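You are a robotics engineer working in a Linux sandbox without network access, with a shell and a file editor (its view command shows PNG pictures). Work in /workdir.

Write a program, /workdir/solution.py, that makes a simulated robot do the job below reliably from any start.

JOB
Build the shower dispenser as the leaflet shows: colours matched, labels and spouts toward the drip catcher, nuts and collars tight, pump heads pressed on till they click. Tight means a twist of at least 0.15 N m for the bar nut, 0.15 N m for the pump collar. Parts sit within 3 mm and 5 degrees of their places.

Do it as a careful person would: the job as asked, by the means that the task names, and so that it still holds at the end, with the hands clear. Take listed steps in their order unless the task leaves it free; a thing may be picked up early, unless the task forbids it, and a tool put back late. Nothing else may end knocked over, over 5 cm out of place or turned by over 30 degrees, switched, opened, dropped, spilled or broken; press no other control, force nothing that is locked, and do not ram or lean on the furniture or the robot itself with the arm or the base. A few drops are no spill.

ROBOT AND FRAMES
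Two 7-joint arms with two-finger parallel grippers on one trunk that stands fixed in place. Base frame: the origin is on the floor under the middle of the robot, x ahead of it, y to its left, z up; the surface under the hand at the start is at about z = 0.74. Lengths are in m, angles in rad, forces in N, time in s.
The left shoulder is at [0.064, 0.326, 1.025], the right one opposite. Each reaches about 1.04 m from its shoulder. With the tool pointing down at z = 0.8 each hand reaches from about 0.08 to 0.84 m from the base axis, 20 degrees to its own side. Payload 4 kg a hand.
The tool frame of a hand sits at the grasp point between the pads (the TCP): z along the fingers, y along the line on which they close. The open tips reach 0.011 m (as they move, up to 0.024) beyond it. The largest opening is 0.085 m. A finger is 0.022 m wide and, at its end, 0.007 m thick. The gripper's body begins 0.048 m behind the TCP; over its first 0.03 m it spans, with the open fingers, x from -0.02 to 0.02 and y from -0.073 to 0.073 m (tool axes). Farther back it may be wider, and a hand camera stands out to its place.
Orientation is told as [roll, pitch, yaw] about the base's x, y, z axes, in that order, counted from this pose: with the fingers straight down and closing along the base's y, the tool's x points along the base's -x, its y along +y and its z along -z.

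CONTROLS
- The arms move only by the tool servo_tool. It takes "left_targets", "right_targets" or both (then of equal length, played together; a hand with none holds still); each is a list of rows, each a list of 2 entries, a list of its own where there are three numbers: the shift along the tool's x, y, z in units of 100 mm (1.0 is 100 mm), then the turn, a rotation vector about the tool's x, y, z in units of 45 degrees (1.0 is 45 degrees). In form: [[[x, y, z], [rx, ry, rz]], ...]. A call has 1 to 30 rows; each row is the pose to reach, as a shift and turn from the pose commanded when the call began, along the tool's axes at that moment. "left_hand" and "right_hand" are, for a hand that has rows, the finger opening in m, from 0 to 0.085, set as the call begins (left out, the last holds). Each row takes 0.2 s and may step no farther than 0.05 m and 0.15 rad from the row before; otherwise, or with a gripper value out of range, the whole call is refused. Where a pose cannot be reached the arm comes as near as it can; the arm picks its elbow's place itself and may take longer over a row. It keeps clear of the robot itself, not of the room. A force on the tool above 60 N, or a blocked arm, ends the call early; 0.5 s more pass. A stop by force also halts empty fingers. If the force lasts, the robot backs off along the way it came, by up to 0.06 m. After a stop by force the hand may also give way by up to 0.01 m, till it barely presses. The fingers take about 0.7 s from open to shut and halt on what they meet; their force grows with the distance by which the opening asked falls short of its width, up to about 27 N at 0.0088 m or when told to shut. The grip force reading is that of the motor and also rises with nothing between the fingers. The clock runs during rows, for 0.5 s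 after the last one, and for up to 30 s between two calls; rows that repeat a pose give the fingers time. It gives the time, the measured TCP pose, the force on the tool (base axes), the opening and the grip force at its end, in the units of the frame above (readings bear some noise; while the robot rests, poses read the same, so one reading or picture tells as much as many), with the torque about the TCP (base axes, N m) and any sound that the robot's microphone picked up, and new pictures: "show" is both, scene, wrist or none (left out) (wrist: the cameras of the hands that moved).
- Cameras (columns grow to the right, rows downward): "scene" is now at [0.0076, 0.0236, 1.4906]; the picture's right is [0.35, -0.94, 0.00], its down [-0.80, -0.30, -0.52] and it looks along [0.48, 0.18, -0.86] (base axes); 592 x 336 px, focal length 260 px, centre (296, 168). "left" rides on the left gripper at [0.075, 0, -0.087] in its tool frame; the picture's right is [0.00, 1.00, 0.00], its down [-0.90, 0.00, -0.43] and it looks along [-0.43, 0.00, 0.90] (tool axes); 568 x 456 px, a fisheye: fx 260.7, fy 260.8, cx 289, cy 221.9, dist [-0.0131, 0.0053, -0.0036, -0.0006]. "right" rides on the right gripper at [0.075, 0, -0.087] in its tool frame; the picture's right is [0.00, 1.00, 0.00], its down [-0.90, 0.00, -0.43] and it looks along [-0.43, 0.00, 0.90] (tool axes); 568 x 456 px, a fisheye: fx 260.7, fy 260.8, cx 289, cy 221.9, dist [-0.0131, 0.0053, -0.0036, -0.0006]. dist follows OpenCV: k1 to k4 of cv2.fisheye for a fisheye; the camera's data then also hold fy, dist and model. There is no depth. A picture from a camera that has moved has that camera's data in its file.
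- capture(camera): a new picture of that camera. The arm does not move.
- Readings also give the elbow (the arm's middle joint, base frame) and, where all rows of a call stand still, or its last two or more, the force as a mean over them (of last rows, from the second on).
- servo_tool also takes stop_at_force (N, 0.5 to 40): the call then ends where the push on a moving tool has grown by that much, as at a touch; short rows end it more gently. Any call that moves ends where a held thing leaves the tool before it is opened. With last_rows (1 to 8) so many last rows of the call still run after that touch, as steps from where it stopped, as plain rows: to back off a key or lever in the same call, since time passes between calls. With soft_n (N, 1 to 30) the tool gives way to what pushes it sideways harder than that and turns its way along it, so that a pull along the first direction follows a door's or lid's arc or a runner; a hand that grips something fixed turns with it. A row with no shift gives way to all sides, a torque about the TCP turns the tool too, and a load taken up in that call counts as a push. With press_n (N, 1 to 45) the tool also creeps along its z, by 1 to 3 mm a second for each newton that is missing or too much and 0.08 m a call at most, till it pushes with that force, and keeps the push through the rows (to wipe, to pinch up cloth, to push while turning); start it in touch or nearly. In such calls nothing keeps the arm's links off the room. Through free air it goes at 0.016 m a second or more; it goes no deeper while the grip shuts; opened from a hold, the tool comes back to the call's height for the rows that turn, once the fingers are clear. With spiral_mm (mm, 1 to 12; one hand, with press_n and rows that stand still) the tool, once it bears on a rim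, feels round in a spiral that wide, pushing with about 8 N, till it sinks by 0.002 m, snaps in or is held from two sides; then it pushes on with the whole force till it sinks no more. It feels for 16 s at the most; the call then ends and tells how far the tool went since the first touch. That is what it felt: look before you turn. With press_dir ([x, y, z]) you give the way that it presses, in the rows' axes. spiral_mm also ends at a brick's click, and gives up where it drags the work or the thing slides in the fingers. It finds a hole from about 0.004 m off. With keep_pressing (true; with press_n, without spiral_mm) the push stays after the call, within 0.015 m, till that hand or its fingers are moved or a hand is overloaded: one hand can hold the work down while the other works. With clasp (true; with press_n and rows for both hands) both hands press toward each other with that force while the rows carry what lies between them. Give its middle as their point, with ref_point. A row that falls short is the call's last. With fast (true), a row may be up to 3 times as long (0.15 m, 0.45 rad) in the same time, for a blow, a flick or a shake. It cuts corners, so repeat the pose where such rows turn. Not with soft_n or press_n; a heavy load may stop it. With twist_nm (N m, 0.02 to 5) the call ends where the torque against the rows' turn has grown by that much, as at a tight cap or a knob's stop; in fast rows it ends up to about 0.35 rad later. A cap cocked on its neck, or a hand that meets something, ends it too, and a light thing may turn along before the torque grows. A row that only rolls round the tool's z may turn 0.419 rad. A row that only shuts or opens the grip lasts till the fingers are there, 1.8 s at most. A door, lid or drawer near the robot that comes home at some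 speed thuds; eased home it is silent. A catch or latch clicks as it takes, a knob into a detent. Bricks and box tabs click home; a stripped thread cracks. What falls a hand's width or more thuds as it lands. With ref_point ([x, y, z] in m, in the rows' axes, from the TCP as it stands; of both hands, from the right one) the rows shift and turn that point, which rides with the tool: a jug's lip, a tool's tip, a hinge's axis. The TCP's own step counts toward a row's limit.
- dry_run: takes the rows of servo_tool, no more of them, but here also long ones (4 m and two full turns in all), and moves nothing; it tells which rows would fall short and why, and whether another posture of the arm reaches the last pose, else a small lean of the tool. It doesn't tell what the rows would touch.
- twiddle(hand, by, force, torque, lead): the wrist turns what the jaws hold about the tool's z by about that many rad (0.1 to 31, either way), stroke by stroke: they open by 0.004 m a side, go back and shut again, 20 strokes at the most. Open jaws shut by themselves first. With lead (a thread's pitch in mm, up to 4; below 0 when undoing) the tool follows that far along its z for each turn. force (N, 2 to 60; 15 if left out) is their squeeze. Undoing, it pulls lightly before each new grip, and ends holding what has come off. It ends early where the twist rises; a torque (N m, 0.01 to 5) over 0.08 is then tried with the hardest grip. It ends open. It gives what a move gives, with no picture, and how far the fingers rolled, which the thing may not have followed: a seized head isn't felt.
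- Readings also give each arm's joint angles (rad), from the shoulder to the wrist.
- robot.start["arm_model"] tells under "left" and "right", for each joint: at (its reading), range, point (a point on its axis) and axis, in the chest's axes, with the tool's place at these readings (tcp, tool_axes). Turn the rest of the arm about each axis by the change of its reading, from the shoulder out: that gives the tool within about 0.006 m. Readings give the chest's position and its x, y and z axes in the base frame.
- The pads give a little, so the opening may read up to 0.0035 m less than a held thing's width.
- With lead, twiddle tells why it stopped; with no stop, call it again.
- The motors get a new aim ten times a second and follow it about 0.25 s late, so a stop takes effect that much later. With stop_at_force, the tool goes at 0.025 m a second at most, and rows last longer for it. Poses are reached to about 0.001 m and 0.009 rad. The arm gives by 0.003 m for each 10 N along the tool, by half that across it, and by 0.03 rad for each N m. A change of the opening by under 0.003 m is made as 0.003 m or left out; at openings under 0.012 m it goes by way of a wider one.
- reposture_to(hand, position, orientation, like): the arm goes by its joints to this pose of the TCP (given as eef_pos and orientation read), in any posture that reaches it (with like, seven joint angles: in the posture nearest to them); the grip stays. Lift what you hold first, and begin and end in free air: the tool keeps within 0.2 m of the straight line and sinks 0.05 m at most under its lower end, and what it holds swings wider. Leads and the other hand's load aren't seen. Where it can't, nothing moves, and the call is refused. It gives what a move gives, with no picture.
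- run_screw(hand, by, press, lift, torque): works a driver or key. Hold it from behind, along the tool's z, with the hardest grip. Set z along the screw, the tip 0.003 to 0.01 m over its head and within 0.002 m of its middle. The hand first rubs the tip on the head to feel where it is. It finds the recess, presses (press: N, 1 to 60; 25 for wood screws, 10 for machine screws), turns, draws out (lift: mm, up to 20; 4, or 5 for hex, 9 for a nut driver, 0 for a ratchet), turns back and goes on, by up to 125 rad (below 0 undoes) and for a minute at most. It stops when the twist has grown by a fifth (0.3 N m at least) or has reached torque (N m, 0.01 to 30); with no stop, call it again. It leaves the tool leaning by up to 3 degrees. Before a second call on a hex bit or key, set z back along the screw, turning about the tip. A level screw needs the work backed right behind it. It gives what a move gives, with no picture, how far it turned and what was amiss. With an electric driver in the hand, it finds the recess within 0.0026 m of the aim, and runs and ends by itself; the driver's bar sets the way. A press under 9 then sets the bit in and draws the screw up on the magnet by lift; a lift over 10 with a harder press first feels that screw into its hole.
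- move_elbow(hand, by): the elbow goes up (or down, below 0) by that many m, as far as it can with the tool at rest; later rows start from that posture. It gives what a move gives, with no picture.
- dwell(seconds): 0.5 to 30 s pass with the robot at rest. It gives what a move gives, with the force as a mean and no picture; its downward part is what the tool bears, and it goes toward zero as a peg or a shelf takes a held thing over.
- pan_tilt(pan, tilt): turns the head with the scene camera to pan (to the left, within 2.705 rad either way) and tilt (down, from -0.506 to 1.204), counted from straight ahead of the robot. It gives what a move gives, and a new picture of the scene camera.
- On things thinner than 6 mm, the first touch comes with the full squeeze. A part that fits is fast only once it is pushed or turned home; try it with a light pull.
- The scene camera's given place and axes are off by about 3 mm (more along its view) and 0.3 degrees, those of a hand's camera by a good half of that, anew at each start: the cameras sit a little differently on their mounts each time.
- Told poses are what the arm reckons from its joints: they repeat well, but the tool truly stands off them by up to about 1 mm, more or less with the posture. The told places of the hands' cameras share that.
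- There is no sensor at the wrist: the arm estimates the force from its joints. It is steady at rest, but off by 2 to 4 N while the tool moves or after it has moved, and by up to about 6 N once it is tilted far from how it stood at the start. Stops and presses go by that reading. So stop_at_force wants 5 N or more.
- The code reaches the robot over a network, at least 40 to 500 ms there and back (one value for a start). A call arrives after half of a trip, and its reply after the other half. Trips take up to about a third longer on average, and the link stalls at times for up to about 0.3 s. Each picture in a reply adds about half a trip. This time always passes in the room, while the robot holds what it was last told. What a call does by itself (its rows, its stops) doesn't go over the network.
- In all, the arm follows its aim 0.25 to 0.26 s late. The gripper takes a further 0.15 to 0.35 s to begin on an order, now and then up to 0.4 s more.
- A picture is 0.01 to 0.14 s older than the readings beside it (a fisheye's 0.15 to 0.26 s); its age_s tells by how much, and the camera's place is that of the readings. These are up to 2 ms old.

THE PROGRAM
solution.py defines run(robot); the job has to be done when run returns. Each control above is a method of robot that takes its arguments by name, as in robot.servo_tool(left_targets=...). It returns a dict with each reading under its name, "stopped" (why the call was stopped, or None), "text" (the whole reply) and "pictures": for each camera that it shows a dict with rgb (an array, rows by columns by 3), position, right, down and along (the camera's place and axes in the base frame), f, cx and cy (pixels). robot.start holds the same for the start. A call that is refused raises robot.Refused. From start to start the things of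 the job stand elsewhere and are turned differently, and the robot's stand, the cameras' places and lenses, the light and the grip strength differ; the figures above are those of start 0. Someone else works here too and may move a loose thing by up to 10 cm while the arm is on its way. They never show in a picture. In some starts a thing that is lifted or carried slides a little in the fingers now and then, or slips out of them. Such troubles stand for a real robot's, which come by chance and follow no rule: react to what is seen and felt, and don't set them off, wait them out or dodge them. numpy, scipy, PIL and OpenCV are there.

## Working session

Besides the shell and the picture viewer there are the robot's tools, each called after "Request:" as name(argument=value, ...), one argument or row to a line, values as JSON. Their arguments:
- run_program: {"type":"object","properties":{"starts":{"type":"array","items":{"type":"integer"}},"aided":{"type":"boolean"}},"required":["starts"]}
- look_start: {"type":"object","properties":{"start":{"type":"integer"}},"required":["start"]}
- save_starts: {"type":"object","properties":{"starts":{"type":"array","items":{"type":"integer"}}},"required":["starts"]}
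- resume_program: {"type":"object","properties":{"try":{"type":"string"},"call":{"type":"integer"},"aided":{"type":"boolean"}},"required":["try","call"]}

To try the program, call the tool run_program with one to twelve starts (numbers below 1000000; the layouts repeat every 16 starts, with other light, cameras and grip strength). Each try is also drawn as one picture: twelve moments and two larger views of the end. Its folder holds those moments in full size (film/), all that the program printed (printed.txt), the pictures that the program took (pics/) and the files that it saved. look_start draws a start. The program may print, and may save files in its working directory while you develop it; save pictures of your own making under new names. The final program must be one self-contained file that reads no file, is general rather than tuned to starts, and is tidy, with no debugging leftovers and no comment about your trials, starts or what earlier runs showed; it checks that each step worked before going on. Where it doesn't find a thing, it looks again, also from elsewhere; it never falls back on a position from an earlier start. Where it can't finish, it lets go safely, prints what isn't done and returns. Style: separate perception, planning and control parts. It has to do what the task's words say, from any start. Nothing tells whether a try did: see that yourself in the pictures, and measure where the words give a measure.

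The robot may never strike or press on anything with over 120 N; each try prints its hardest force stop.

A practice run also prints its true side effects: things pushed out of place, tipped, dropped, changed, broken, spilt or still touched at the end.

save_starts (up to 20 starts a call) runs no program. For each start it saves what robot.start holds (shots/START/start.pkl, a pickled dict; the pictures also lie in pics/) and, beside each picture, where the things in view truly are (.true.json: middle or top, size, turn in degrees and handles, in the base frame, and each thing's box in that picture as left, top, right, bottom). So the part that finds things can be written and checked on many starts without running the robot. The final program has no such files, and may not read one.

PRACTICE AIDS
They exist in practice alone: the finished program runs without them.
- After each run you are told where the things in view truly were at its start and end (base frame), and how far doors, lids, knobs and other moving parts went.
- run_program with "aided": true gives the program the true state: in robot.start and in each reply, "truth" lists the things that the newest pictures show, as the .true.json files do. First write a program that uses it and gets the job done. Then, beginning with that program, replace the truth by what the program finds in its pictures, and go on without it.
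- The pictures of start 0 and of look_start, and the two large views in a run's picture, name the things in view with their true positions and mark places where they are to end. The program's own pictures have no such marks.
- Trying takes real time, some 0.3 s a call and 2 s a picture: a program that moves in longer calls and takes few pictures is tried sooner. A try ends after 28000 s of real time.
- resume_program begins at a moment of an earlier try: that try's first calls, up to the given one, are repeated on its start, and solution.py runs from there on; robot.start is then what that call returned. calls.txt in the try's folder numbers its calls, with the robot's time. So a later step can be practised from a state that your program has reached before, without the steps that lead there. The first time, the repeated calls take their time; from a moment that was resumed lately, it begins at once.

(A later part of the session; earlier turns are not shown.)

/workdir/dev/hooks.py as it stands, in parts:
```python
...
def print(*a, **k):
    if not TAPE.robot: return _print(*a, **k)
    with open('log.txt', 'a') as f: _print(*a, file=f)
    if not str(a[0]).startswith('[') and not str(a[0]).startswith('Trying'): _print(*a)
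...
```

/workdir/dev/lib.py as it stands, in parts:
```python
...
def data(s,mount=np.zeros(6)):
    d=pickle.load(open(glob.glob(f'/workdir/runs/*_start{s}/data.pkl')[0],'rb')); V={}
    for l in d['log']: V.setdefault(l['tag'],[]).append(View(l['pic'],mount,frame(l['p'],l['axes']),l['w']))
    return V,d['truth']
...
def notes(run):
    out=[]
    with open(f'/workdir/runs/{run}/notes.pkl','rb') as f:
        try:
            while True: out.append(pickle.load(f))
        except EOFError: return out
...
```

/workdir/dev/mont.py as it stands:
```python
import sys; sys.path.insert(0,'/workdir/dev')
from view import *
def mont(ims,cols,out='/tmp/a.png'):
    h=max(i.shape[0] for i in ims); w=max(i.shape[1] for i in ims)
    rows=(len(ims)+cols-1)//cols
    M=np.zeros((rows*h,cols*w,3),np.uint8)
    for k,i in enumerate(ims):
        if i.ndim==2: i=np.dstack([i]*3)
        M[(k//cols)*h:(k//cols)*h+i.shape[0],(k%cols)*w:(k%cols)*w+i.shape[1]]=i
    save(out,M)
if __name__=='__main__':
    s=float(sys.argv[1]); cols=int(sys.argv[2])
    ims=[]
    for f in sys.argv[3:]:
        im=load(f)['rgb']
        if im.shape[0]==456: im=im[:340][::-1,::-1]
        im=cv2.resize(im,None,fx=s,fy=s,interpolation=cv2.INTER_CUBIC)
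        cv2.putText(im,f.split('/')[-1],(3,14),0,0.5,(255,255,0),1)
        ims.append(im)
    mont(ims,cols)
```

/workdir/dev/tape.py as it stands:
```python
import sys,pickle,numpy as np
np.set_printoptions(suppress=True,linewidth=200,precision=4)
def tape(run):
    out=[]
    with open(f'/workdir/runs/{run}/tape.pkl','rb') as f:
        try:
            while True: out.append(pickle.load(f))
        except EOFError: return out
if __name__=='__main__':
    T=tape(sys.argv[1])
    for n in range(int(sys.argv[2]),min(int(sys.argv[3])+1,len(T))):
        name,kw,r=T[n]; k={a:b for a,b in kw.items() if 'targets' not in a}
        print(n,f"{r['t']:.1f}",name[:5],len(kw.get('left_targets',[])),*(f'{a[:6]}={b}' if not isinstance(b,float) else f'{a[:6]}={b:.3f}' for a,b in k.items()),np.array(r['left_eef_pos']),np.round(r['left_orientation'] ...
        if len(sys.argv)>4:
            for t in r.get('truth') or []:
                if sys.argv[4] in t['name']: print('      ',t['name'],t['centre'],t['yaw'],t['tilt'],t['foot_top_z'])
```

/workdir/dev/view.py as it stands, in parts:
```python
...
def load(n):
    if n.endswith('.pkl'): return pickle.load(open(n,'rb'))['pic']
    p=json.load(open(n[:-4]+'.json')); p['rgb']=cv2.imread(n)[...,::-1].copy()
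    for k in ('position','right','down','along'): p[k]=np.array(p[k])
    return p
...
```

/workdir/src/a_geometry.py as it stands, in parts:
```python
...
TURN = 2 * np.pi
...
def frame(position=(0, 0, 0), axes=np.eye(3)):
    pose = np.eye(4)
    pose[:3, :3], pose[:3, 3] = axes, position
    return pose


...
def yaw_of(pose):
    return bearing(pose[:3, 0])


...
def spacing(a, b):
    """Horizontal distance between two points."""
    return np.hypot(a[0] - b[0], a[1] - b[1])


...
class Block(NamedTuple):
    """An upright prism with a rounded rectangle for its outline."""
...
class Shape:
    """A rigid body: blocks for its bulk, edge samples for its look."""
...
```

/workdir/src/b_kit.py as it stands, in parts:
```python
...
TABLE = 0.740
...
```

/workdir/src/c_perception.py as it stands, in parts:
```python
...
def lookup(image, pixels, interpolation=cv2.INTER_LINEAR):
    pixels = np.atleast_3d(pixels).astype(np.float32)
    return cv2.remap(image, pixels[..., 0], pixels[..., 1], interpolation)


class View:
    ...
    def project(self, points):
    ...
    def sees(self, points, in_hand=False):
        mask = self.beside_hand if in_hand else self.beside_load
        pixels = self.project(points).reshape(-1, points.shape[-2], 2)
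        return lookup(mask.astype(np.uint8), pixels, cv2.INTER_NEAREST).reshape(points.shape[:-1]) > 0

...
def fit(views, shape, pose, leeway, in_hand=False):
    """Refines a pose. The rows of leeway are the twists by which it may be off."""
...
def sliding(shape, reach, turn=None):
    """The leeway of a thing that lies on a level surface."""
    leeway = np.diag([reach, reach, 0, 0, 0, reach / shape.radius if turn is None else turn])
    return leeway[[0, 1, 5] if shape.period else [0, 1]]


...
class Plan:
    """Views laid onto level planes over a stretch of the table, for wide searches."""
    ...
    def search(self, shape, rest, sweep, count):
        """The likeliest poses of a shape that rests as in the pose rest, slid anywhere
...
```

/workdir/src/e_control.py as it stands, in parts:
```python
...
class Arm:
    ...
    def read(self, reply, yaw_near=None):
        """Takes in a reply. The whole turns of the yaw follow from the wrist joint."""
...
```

```bash
cd /workdir && dev/build final && cp -r src old/src3 && cat > /tmp/t40.py <<'E'
from lib import *
for s in (16,17,18,21):
    V,T=data(s)
    for t in T:
        if not any(k in t['name'] for k in ('flask','ring','core','collar','head','nut')): print(s,{k:v for k,v in t.items() if k in('name','centre','size','yaw','foot_top_z')})
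for run in ('025_start48','025_start52'):
    T=tape(run); N=notes(run)
    NAME={'pump head':'head','pump core':'core','collar':'collar','nut':'nut','ring':'ring','drip catcher':'catcher','bar':'locking','flask':'flask'}
    for tag,n,k in N:
        if tag=='drop': print(run,n,k['kind'],k['centre'].round(2),[(t['centre'],t['tilt']) for t in T[n][2]['truth'] if NAME[k['kind']] in t['name'] and spacing(t['centre'],k['centre'])<.2])
E
dev/py /tmp/t40.py; grep -h "in hand" runs/024_start*/log.txt | awk '{print $5}' | sort -n | head -20 | tr '\n' ' '
```

```text
16 {'name': 'dispenser stand', 'centre': [0.419, 0.262, 0.804], 'size': [0.274, 0.126, 0.129], 'yaw': 69.0, 'foot_top_z': [0.74, 0.869]}
16 {'name': 'drip catcher', 'centre': [0.416, 0.569, 0.753], 'size': [0.2, 0.034, 0.018], 'yaw': -90.0, 'foot_top_z': [0.744, 0.762]}
16 {'name': 'locking bar', 'centre': [0.341, 0.569, 0.76], 'size': [0.268, 0.044, 0.008], 'yaw': -90.0, 'foot_top_z': [0.756, 0.764]}
17 {'name': 'dispenser stand', 'centre': [0.45, 0.269, 0.804], 'size': [0.274, 0.126, 0.129], 'yaw': -23.0, 'foot_top_z': [0.74, 0.869]}
17 {'name': 'drip catcher', 'centre': [0.419, 0.621, 0.753], 'size': [0.2, 0.034, 0.018], 'yaw': -88.0, 'foot_top_z': [0.744, 0.762]}
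17 {'name': 'locking bar', 'centre': [0.344, 0.619, 0.76], 'size': [0.268, 0.044, 0.008], 'yaw': -88.0, 'foot_top_z': [0.756, 0.764]}
18 {'name': 'dispenser stand', 'centre': [0.507, 0.106, 0.804], 'size': [0.274, 0.126, 0.129], 'yaw': -101.0, 'foot_top_z': [0.74, 0.869]}
18 {'name': 'drip catcher', 'centre': [0.465, 0.42, 0.753], 'size': [0.2, 0.034, 0.018], 'yaw': -90.0, 'foot_top_z': [0.744, 0.762]}
18 {'name': 'locking bar', 'centre': [0.39, 0.42, 0.76], 'size': [0.268, 0.044, 0.008], 'yaw': -90.0, 'foot_top_z': [0.756, 0.764]}
21 {'name': 'dispenser stand', 'centre': [0.463, 0.141, 0.804], 'size': [0.274, 0.126, 0.129], 'yaw': -153.0, 'foot_top_z': [0.74, 0.869]}
21 {'name': 'drip catcher', 'centre': [0.468, 0.455, 0.753], 'size': [0.2, 0.034, 0.018], 'yaw': -90.0, 'foot_top_z': [0.744, 0.762]}
21 {'name': 'locking bar', 'centre': [0.393, 0.455, 0.76], 'size': [0.268, 0.044, 0.008], 'yaw': -90.0, 'foot_top_z': [0.756, 0.764]}
025_start48 39 pump head [0.41 0.12 0.74] [([0.438, 0.064, 0.753], 42)]
025_start48 53 pump head [0.45 0.06 0.74] [([0.438, 0.064, 0.753], 42)]
025_start48 67 pump head [0.45 0.08 0.74] [([0.438, 0.064, 0.753], 42)]
025_start48 79 pump core [0.42 0.15 0.74] [([0.401, 0.195, 0.779], 112)]
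025_start48 91 pump core [0.48 0.1  0.74] [([0.401, 0.219, 0.77], 99), ([0.441, 0.16, 0.761], 79)]
025_start48 103 pump core [0.47 0.15 0.74] [([0.401, 0.219, 0.77], 99), ([0.442, 0.162, 0.761], 80), ([0.508, 0.151, 0.749], 84)]
025_start48 117 collar [0.38 0.08 0.74] [([0.392, 0.047, 0.753], 0)]
025_start48 131 collar [0.39 0.16 0.74] [([0.395, 0.106, 0.757], 86)]
025_start48 145 collar [0.4  0.06 0.74] [([0.395, 0.106, 0.757], 86)]
025_start48 160 nut [ 0.34 -0.03  0.74] [([0.328, -0.074, 0.75], 0), ([0.392, -0.147, 0.75], 0)]
025_start48 174 nut [0.41 0.11 0.74] [([0.427, 0.077, 0.754], 162)]
025_start48 189 ring [0.35 0.13 0.74] [([0.345, 0.071, 0.756], 3), ([0.326, 0.046, 0.748], 0)]
025_start48 203 drip catcher [0.45 0.4  0.74] [([0.417, 0.439, 0.767], 168)]
025_start48 217 bar [0.36 0.48 0.74] [([0.356, 0.491, 0.759], 5)]
025_start48 231 flask [0.44 0.35 0.74] [([0.541, 0.478, 0.774], 86)]
025_start48 247 flask [0.45 0.45 0.74] [([0.543, 0.478, 0.774], 85), ([0.372, 0.494, 0.789], 91), ([0.506, 0.569, 0.808], 0)]
025_start48 263 flask [0.44 0.4  0.74] [([0.543, 0.478, 0.774], 85), ([0.372, 0.494, 0.789], 91), ([0.455, 0.418, 0.814], 8)]
025_start52 39 pump head [ 0.49 -0.    0.74] [([0.459, -0.023, 0.755], 3)]
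025_start52 53 pump head [0.48 0.1  0.74] [([0.567, 0.053, 0.751], 3)]
025_start52 67 pump head [0.48 0.04 0.74] [([0.567, 0.053, 0.751], 4)]
025_start52 79 pump core [0.52 0.07 0.74] [([0.543, -0.01, 0.812], 0), ([0.513, 0.239, 0.77], 99)]
025_start52 91 pump core [0.51 0.14 0.74] [([0.509, 0.129, 0.771], 89), ([0.513, 0.239, 0.77], 99)]
025_start52 103 pump core [0.51 0.03 0.74] [([0.509, 0.129, 0.771], 89), ([0.429, 0.028, 0.753], 84)]
025_start52 125 collar [0.46 0.2  0.74] [([0.429, 0.138, 0.764], 12)]
025_start52 139 collar [0.44 0.09 0.74] [([0.429, 0.138, 0.764], 12)]
025_start52 153 collar [ 0.44 -0.01  0.74] [([0.429, 0.138, 0.764], 12)]
025_start52 168 nut [ 0.36 -0.09  0.74] [([0.359, -0.12, 0.75], 0), ([0.399, -0.185, 0.75], 0)]
025_start52 182 nut [ 0.45 -0.03  0.74] [([0.359, -0.12, 0.75], 0), ([0.459, -0.068, 0.75], 180)]
025_start52 197 ring [0.42 0.15 0.74] [([0.293, 0.074, 0.744], 0), ([0.324, 0.004, 0.748], 0)]
025_start52 211 drip catcher [0.42 0.41 0.74] [([0.414, 0.421, 0.758], 3)]
025_start52 225 bar [0.43 0.34 0.74] [([0.395, 0.485, 0.766], 173)]
025_start52 239 flask [0.49 0.31 0.74] [([0.458, 0.438, 0.793], 69)]
025_start52 253 flask [0.5  0.45 0.74] [([0.458, 0.439, 0.792], 70), ([0.611, 0.423, 0.765], 90), ([0.503, 0.533, 0.808], 0)]
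025_start52 271 flask [0.5  0.4  0.74] [([0.473, 0.442, 0.787], 72), ([0.613, 0.422, 0.765], 90), ([0.564, 0.517, 0.788], 71)]
0.33 0.42 0.44 0.45 0.46 0.46 0.47 0.48 0.49 0.50 0.50 0.51 0.52 0.52 0.52 0.55 0.56 0.56 0.56 0.58 
```

View /workdir/start0/pics/000_scene.png

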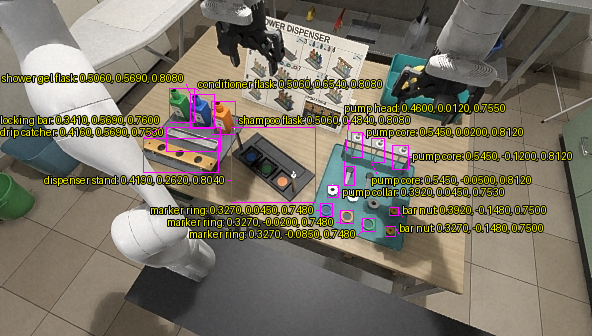

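```bash
cd /workdir && cat > /tmp/t41.py <<'E'
from lib import *
import mont
CAL=pickle.load(open('dev/cal.pkl','rb'))
def ortho(views,z,low,high,cell=0.001):
    xs,ys=np.arange(high[0],low[0],-cell),np.arange(high[1],low[1],-cell)
    x,y=np.meshgrid(xs,ys,indexing='ij'); P=np.dstack([x,y,np.full_like(x,z)])
    out=np.zeros(x.shape+(3,)); best=np.full(x.shape,9.)
    for v in views:
        d=np.hypot(x-v.eye[0],y-v.eye[1])+9*~v.sees(P); im=lookup(v.rgb,v.project(P),cv2.INTER_CUBIC)
        m=d<best; out[m]=im[m]; best[m]=d[m]
    return (np.clip(out/255,0,1)**.7*255).astype(np.uint8)
if __name__=='__main__':
  ims=[]
  for s in (16,18):
    V,T=data(s,CAL[s-16][0]); ims.append(ortho(V['survey'],0.75,(0.1,-0.5),(0.85,0.95)))
  cv2.imwrite('/tmp/a.png',np.vstack(ims)[...,::-1])
E
dev/py /tmp/t41.py
```

```text
(no output)
```

View /tmp/a.png

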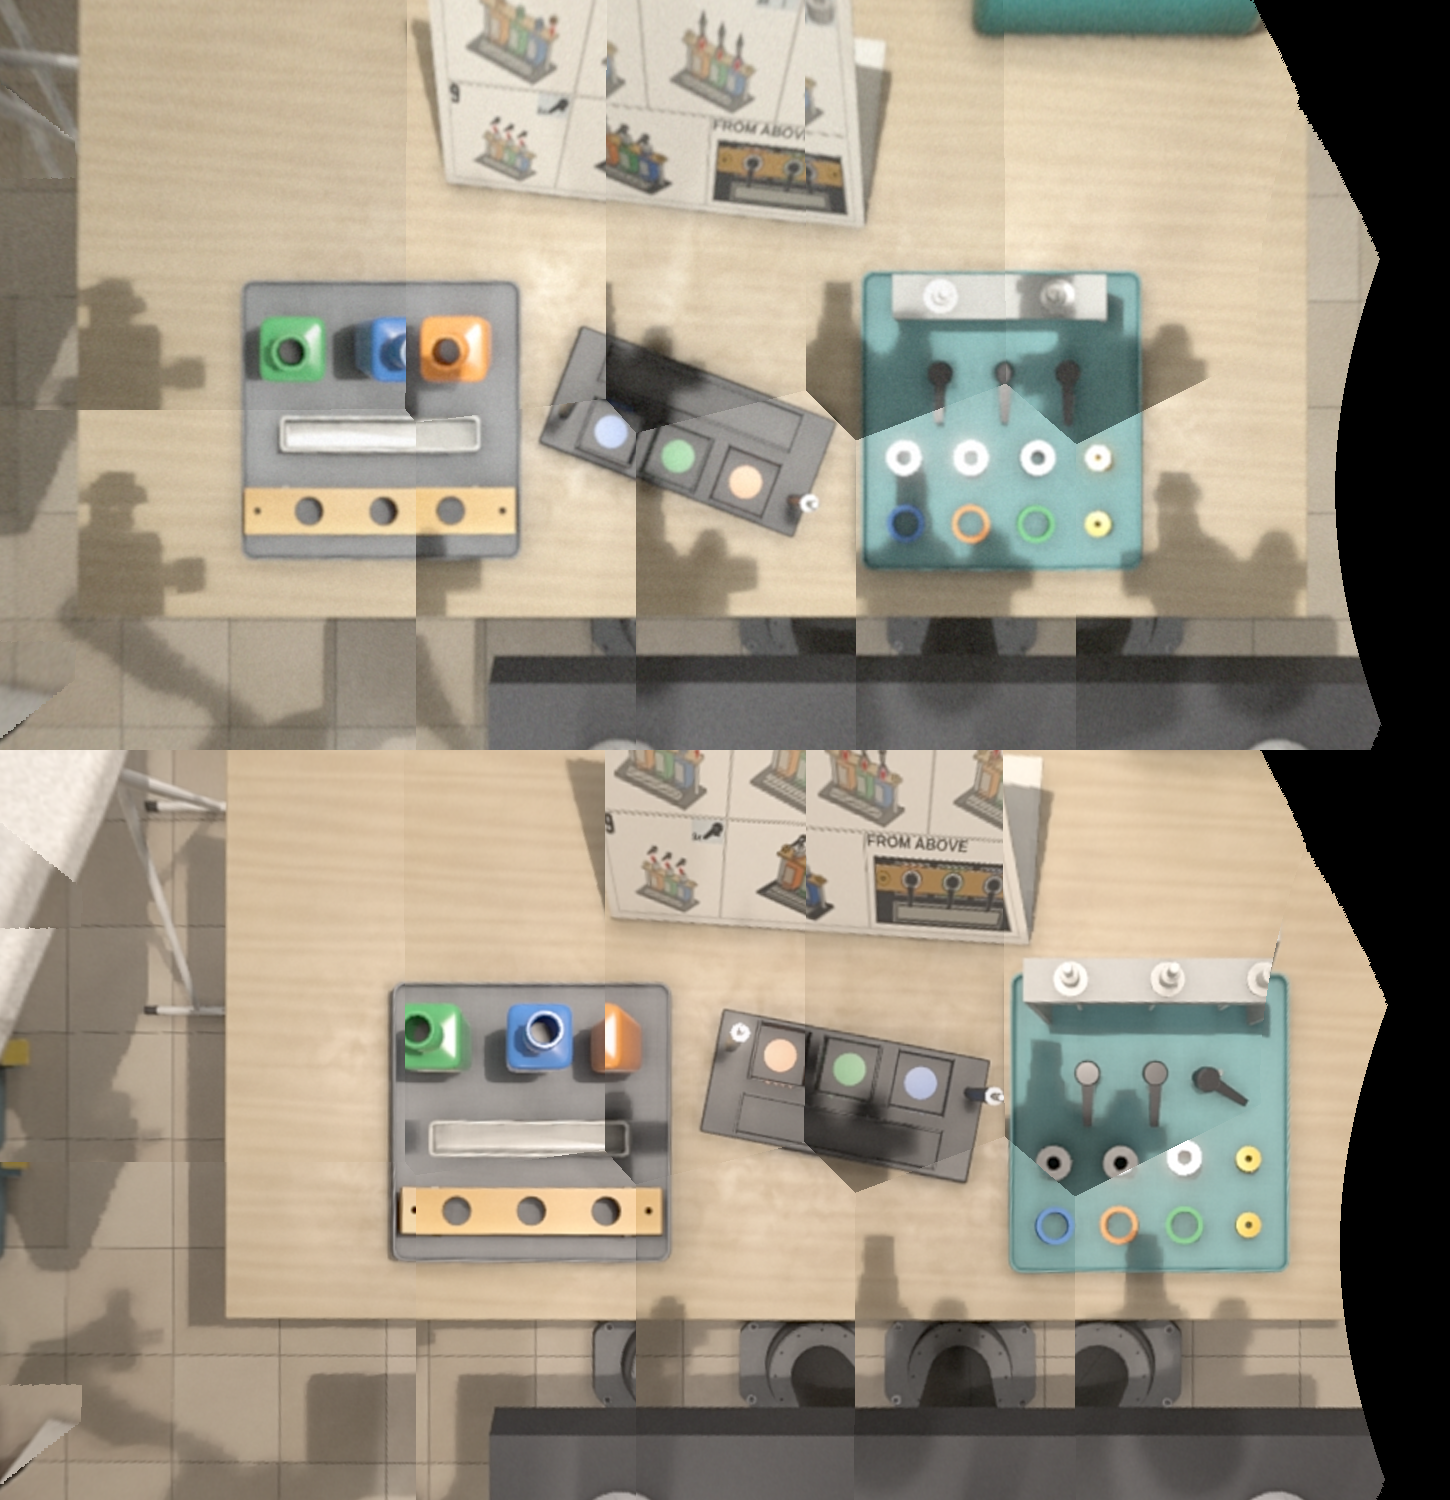

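```bash
cd /workdir && cat > /tmp/t42.py <<'E'
from lib import *
CAL=pickle.load(open('dev/cal.pkl','rb'))
def tray(L,W,h,c=0.008): return Shape([Block(L,W,0,h,c)],period=np.pi if abs(L-W)>.002 else TURN/4)
for s in (16,18,21):
  V,T=data(s,CAL[s-16][0]); V=V['survey']; P=Plan(V,(0.15,-0.45),(0.80,0.9))
  for L,W in ((0.276,0.276),(0.298,0.278)):
    sh=tray(L,W,0.010); g=P.search(sh,frame((0,0,TABLE)),sh.period,2); print(s,L,W,[(round(a,2),p[:2,3].round(3),np.degrees(yaw_of(p)).round()) for a,p in g])
    pose=g[0][1]; res=[]
    vs=sorted(V,key=lambda v:spacing(v.eye,pose[:3,3]))[:4]
    for dl in (-.002,0,.002,.004):
      for h in (0.006,0.008,0.010,0.012,0.014,0.016):
        sh=tray(L+dl,W+dl,h); f=fit(vs,sh,pose,sliding(sh,0.004)); res.append((round(f.score,2),round(L+dl,3),h))
    print(sorted(res)[::-1][:5])
V,T=data(16,CAL[0][0]); V=V['survey']
ims=[v.rgb.astype(np.uint8) for v in (V[6],V[7],V[8],V[9])]
cv2.imwrite('/tmp/a.png',np.vstack([np.hstack(ims[:2]),np.hstack(ims[2:])])[...,::-1])
E
dev/py /tmp/t42.py
```

```text
16 0.276 0.276 [(np.float64(0.54), array([0.43 , 0.568]), np.float64(0.0)), (np.float64(0.42), array([ 0.441, -0.051]), np.float64(0.0))]
[(np.float64(0.78), 0.278, 0.008), (np.float64(0.77), 0.28, 0.008), (np.float64(0.77), 0.28, 0.006), (np.float64(0.77), 0.278, 0.01), (np.float64(0.74), 0.276, 0.012)]
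16 0.298 0.278 [(np.float64(0.56), array([ 0.43 , -0.051]), np.float64(0.0)), (np.float64(0.47), array([ 0.382, -0.051]), np.float64(0.0))]
[(np.float64(0.82), 0.3, 0.008), (np.float64(0.82), 0.3, 0.006), (np.float64(0.82), 0.298, 0.01), (np.float64(0.82), 0.296, 0.01), (np.float64(0.81), 0.302, 0.006)]
18 0.276 0.276 [(np.float64(0.55), array([0.479, 0.419]), np.float64(0.0)), (np.float64(0.5), array([ 0.46, -0.2 ]), np.float64(0.0))]
[(np.float64(0.8), 0.278, 0.01), (np.float64(0.8), 0.278, 0.008), (np.float64(0.79), 0.28, 0.008), (np.float64(0.79), 0.276, 0.012), (np.float64(0.79), 0.276, 0.01)]
18 0.298 0.278 [(np.float64(0.51), array([ 0.477, -0.198]), np.float64(0.0)), (np.float64(0.48), array([0.468, 0.419]), np.float64(0.0))]
[(np.float64(0.76), 0.3, 0.006), (np.float64(0.76), 0.298, 0.01), (np.float64(0.76), 0.296, 0.01), (np.float64(0.76), 0.296, 0.006), (np.float64(0.75), 0.302, 0.006)]
21 0.276 0.276 [(np.float64(0.51), array([ 0.462, -0.149]), np.float64(0.0)), (np.float64(0.51), array([0.483, 0.456]), np.float64(0.0))]
[(np.float64(0.84), 0.274, 0.006), (np.float64(0.75), 0.274, 0.008), (np.float64(0.71), 0.28, 0.008), (np.float64(0.71), 0.28, 0.006), (np.float64(0.71), 0.278, 0.01)]
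21 0.298 0.278 [(np.float64(0.52), array([ 0.479, -0.149]), np.float64(0.0)), (np.float64(0.47), array([ 0.452, -0.149]), np.float64(0.0))]
[(np.float64(0.78), 0.298, 0.01), (np.float64(0.77), 0.3, 0.008), (np.float64(0.77), 0.298, 0.008), (np.float64(0.77), 0.296, 0.012), (np.float64(0.77), 0.296, 0.01)]
```

View /tmp/a.png

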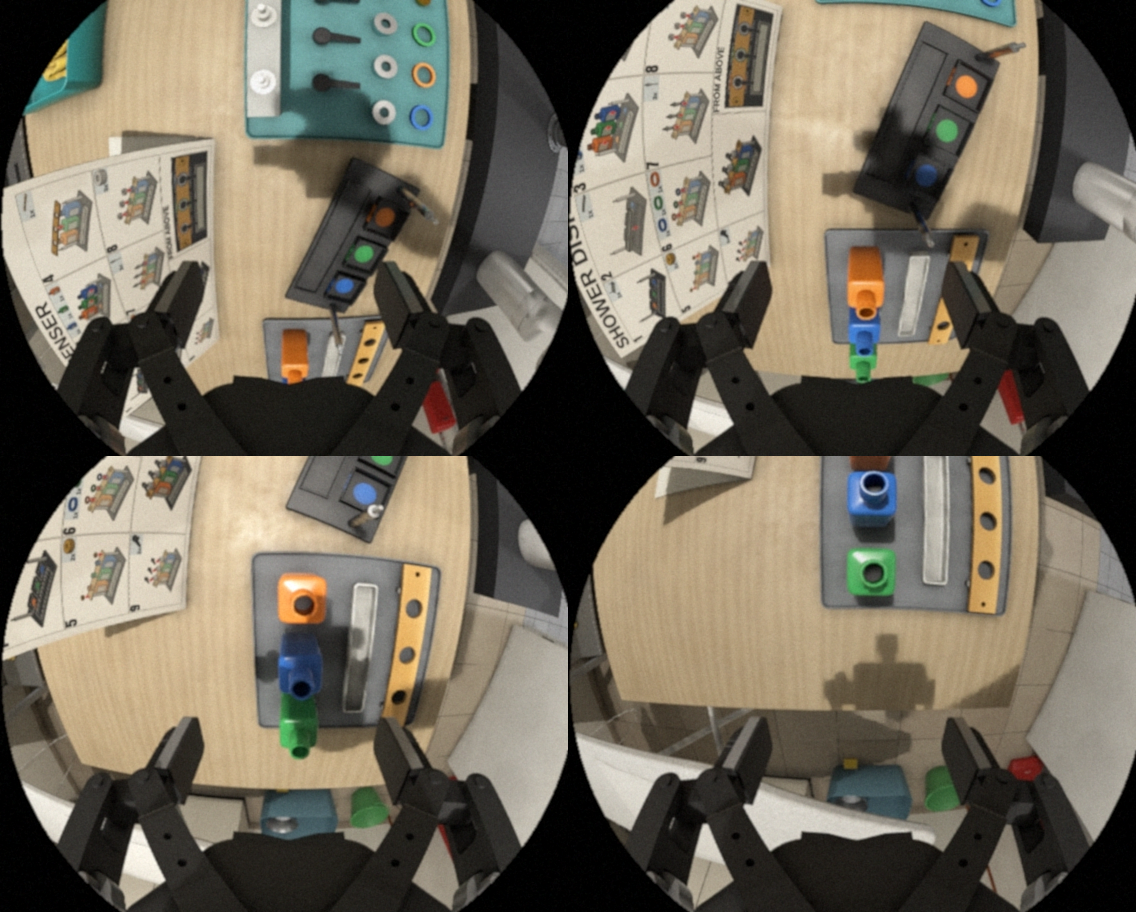

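```bash
cd /workdir && cat > /tmp/t43.py <<'E'
from lib import *
CAL=pickle.load(open('dev/cal.pkl','rb'))
V,T=data(16,CAL[0][0]); V=V['survey']
def tri(obs):
    f=least_squares(lambda p:np.concatenate([V[i].project(p)-px for i,px in obs]),np.array([.7,.3,.8])); return f.x.round(3),np.abs(f.fun).max().round(1)
print(tri([(6,(214,140)),(7,(781-568,7))]), tri([(8,(187,608-456)),(9,(753-568,477-456))]))
def ray(i,px,z): return least_squares(lambda p:V[i].project(np.r_[p,z])-px,np.array([.7,.3])).x.round(3)
for z in (.8,.85,.9,.95,1.0): print(z,ray(6,(2,190),z),ray(7,(623-568,357),z),ray(8,(3,645-456),z))
E
dev/py /tmp/t43.py; cat start0/pics/000_scene.json
```

```text
(array([0.625, 0.089, 0.745]), np.float64(0.1)) (array([0.667, 0.505, 0.745]), np.float64(0.5))
0.8 [1.154 0.115] [1.389 0.953] [1.143 0.513]
0.85 [1.051 0.103] [1.247 0.837] [1.041 0.502]
0.9 [0.948 0.092] [1.105 0.722] [0.94  0.491]
0.95 [0.844 0.081] [0.964 0.606] [0.838 0.48 ]
1.0 [0.741 0.069] [0.822 0.491] [0.736 0.468]
{"position": [0.0076, 0.0236, 1.4906], "right": [0.3475, -0.9377, 0.0], "down": [-0.8035, -0.2978, -0.5155], "along": [0.4834, 0.1791, -0.8569], "f": 259.5, "cx": 296.0, "cy": 168.0, "age_s": 0.045}
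```

```bash
cd /workdir && cat > /tmp/t44.py <<'E'
from lib import *
import mont
exec(open('/tmp/t41.py').read().split("if __name__")[0])
ims=[]
for s in range(16,28):
    V,T=data(s,CAL[s-16][0]); im=ortho(V['survey'],0.745,(0.15,-0.5),(0.80,0.95),0.003).copy()
    r=int((0.8-0.6)/.003); im[r]=(255,0,0); ims.append(im)
cv2.imwrite('/tmp/a.png',np.vstack([np.hstack(ims[i:i+3]) for i in range(0,12,3)])[...,::-1])
E
dev/py /tmp/t44.py
```

```text
(no output)
```

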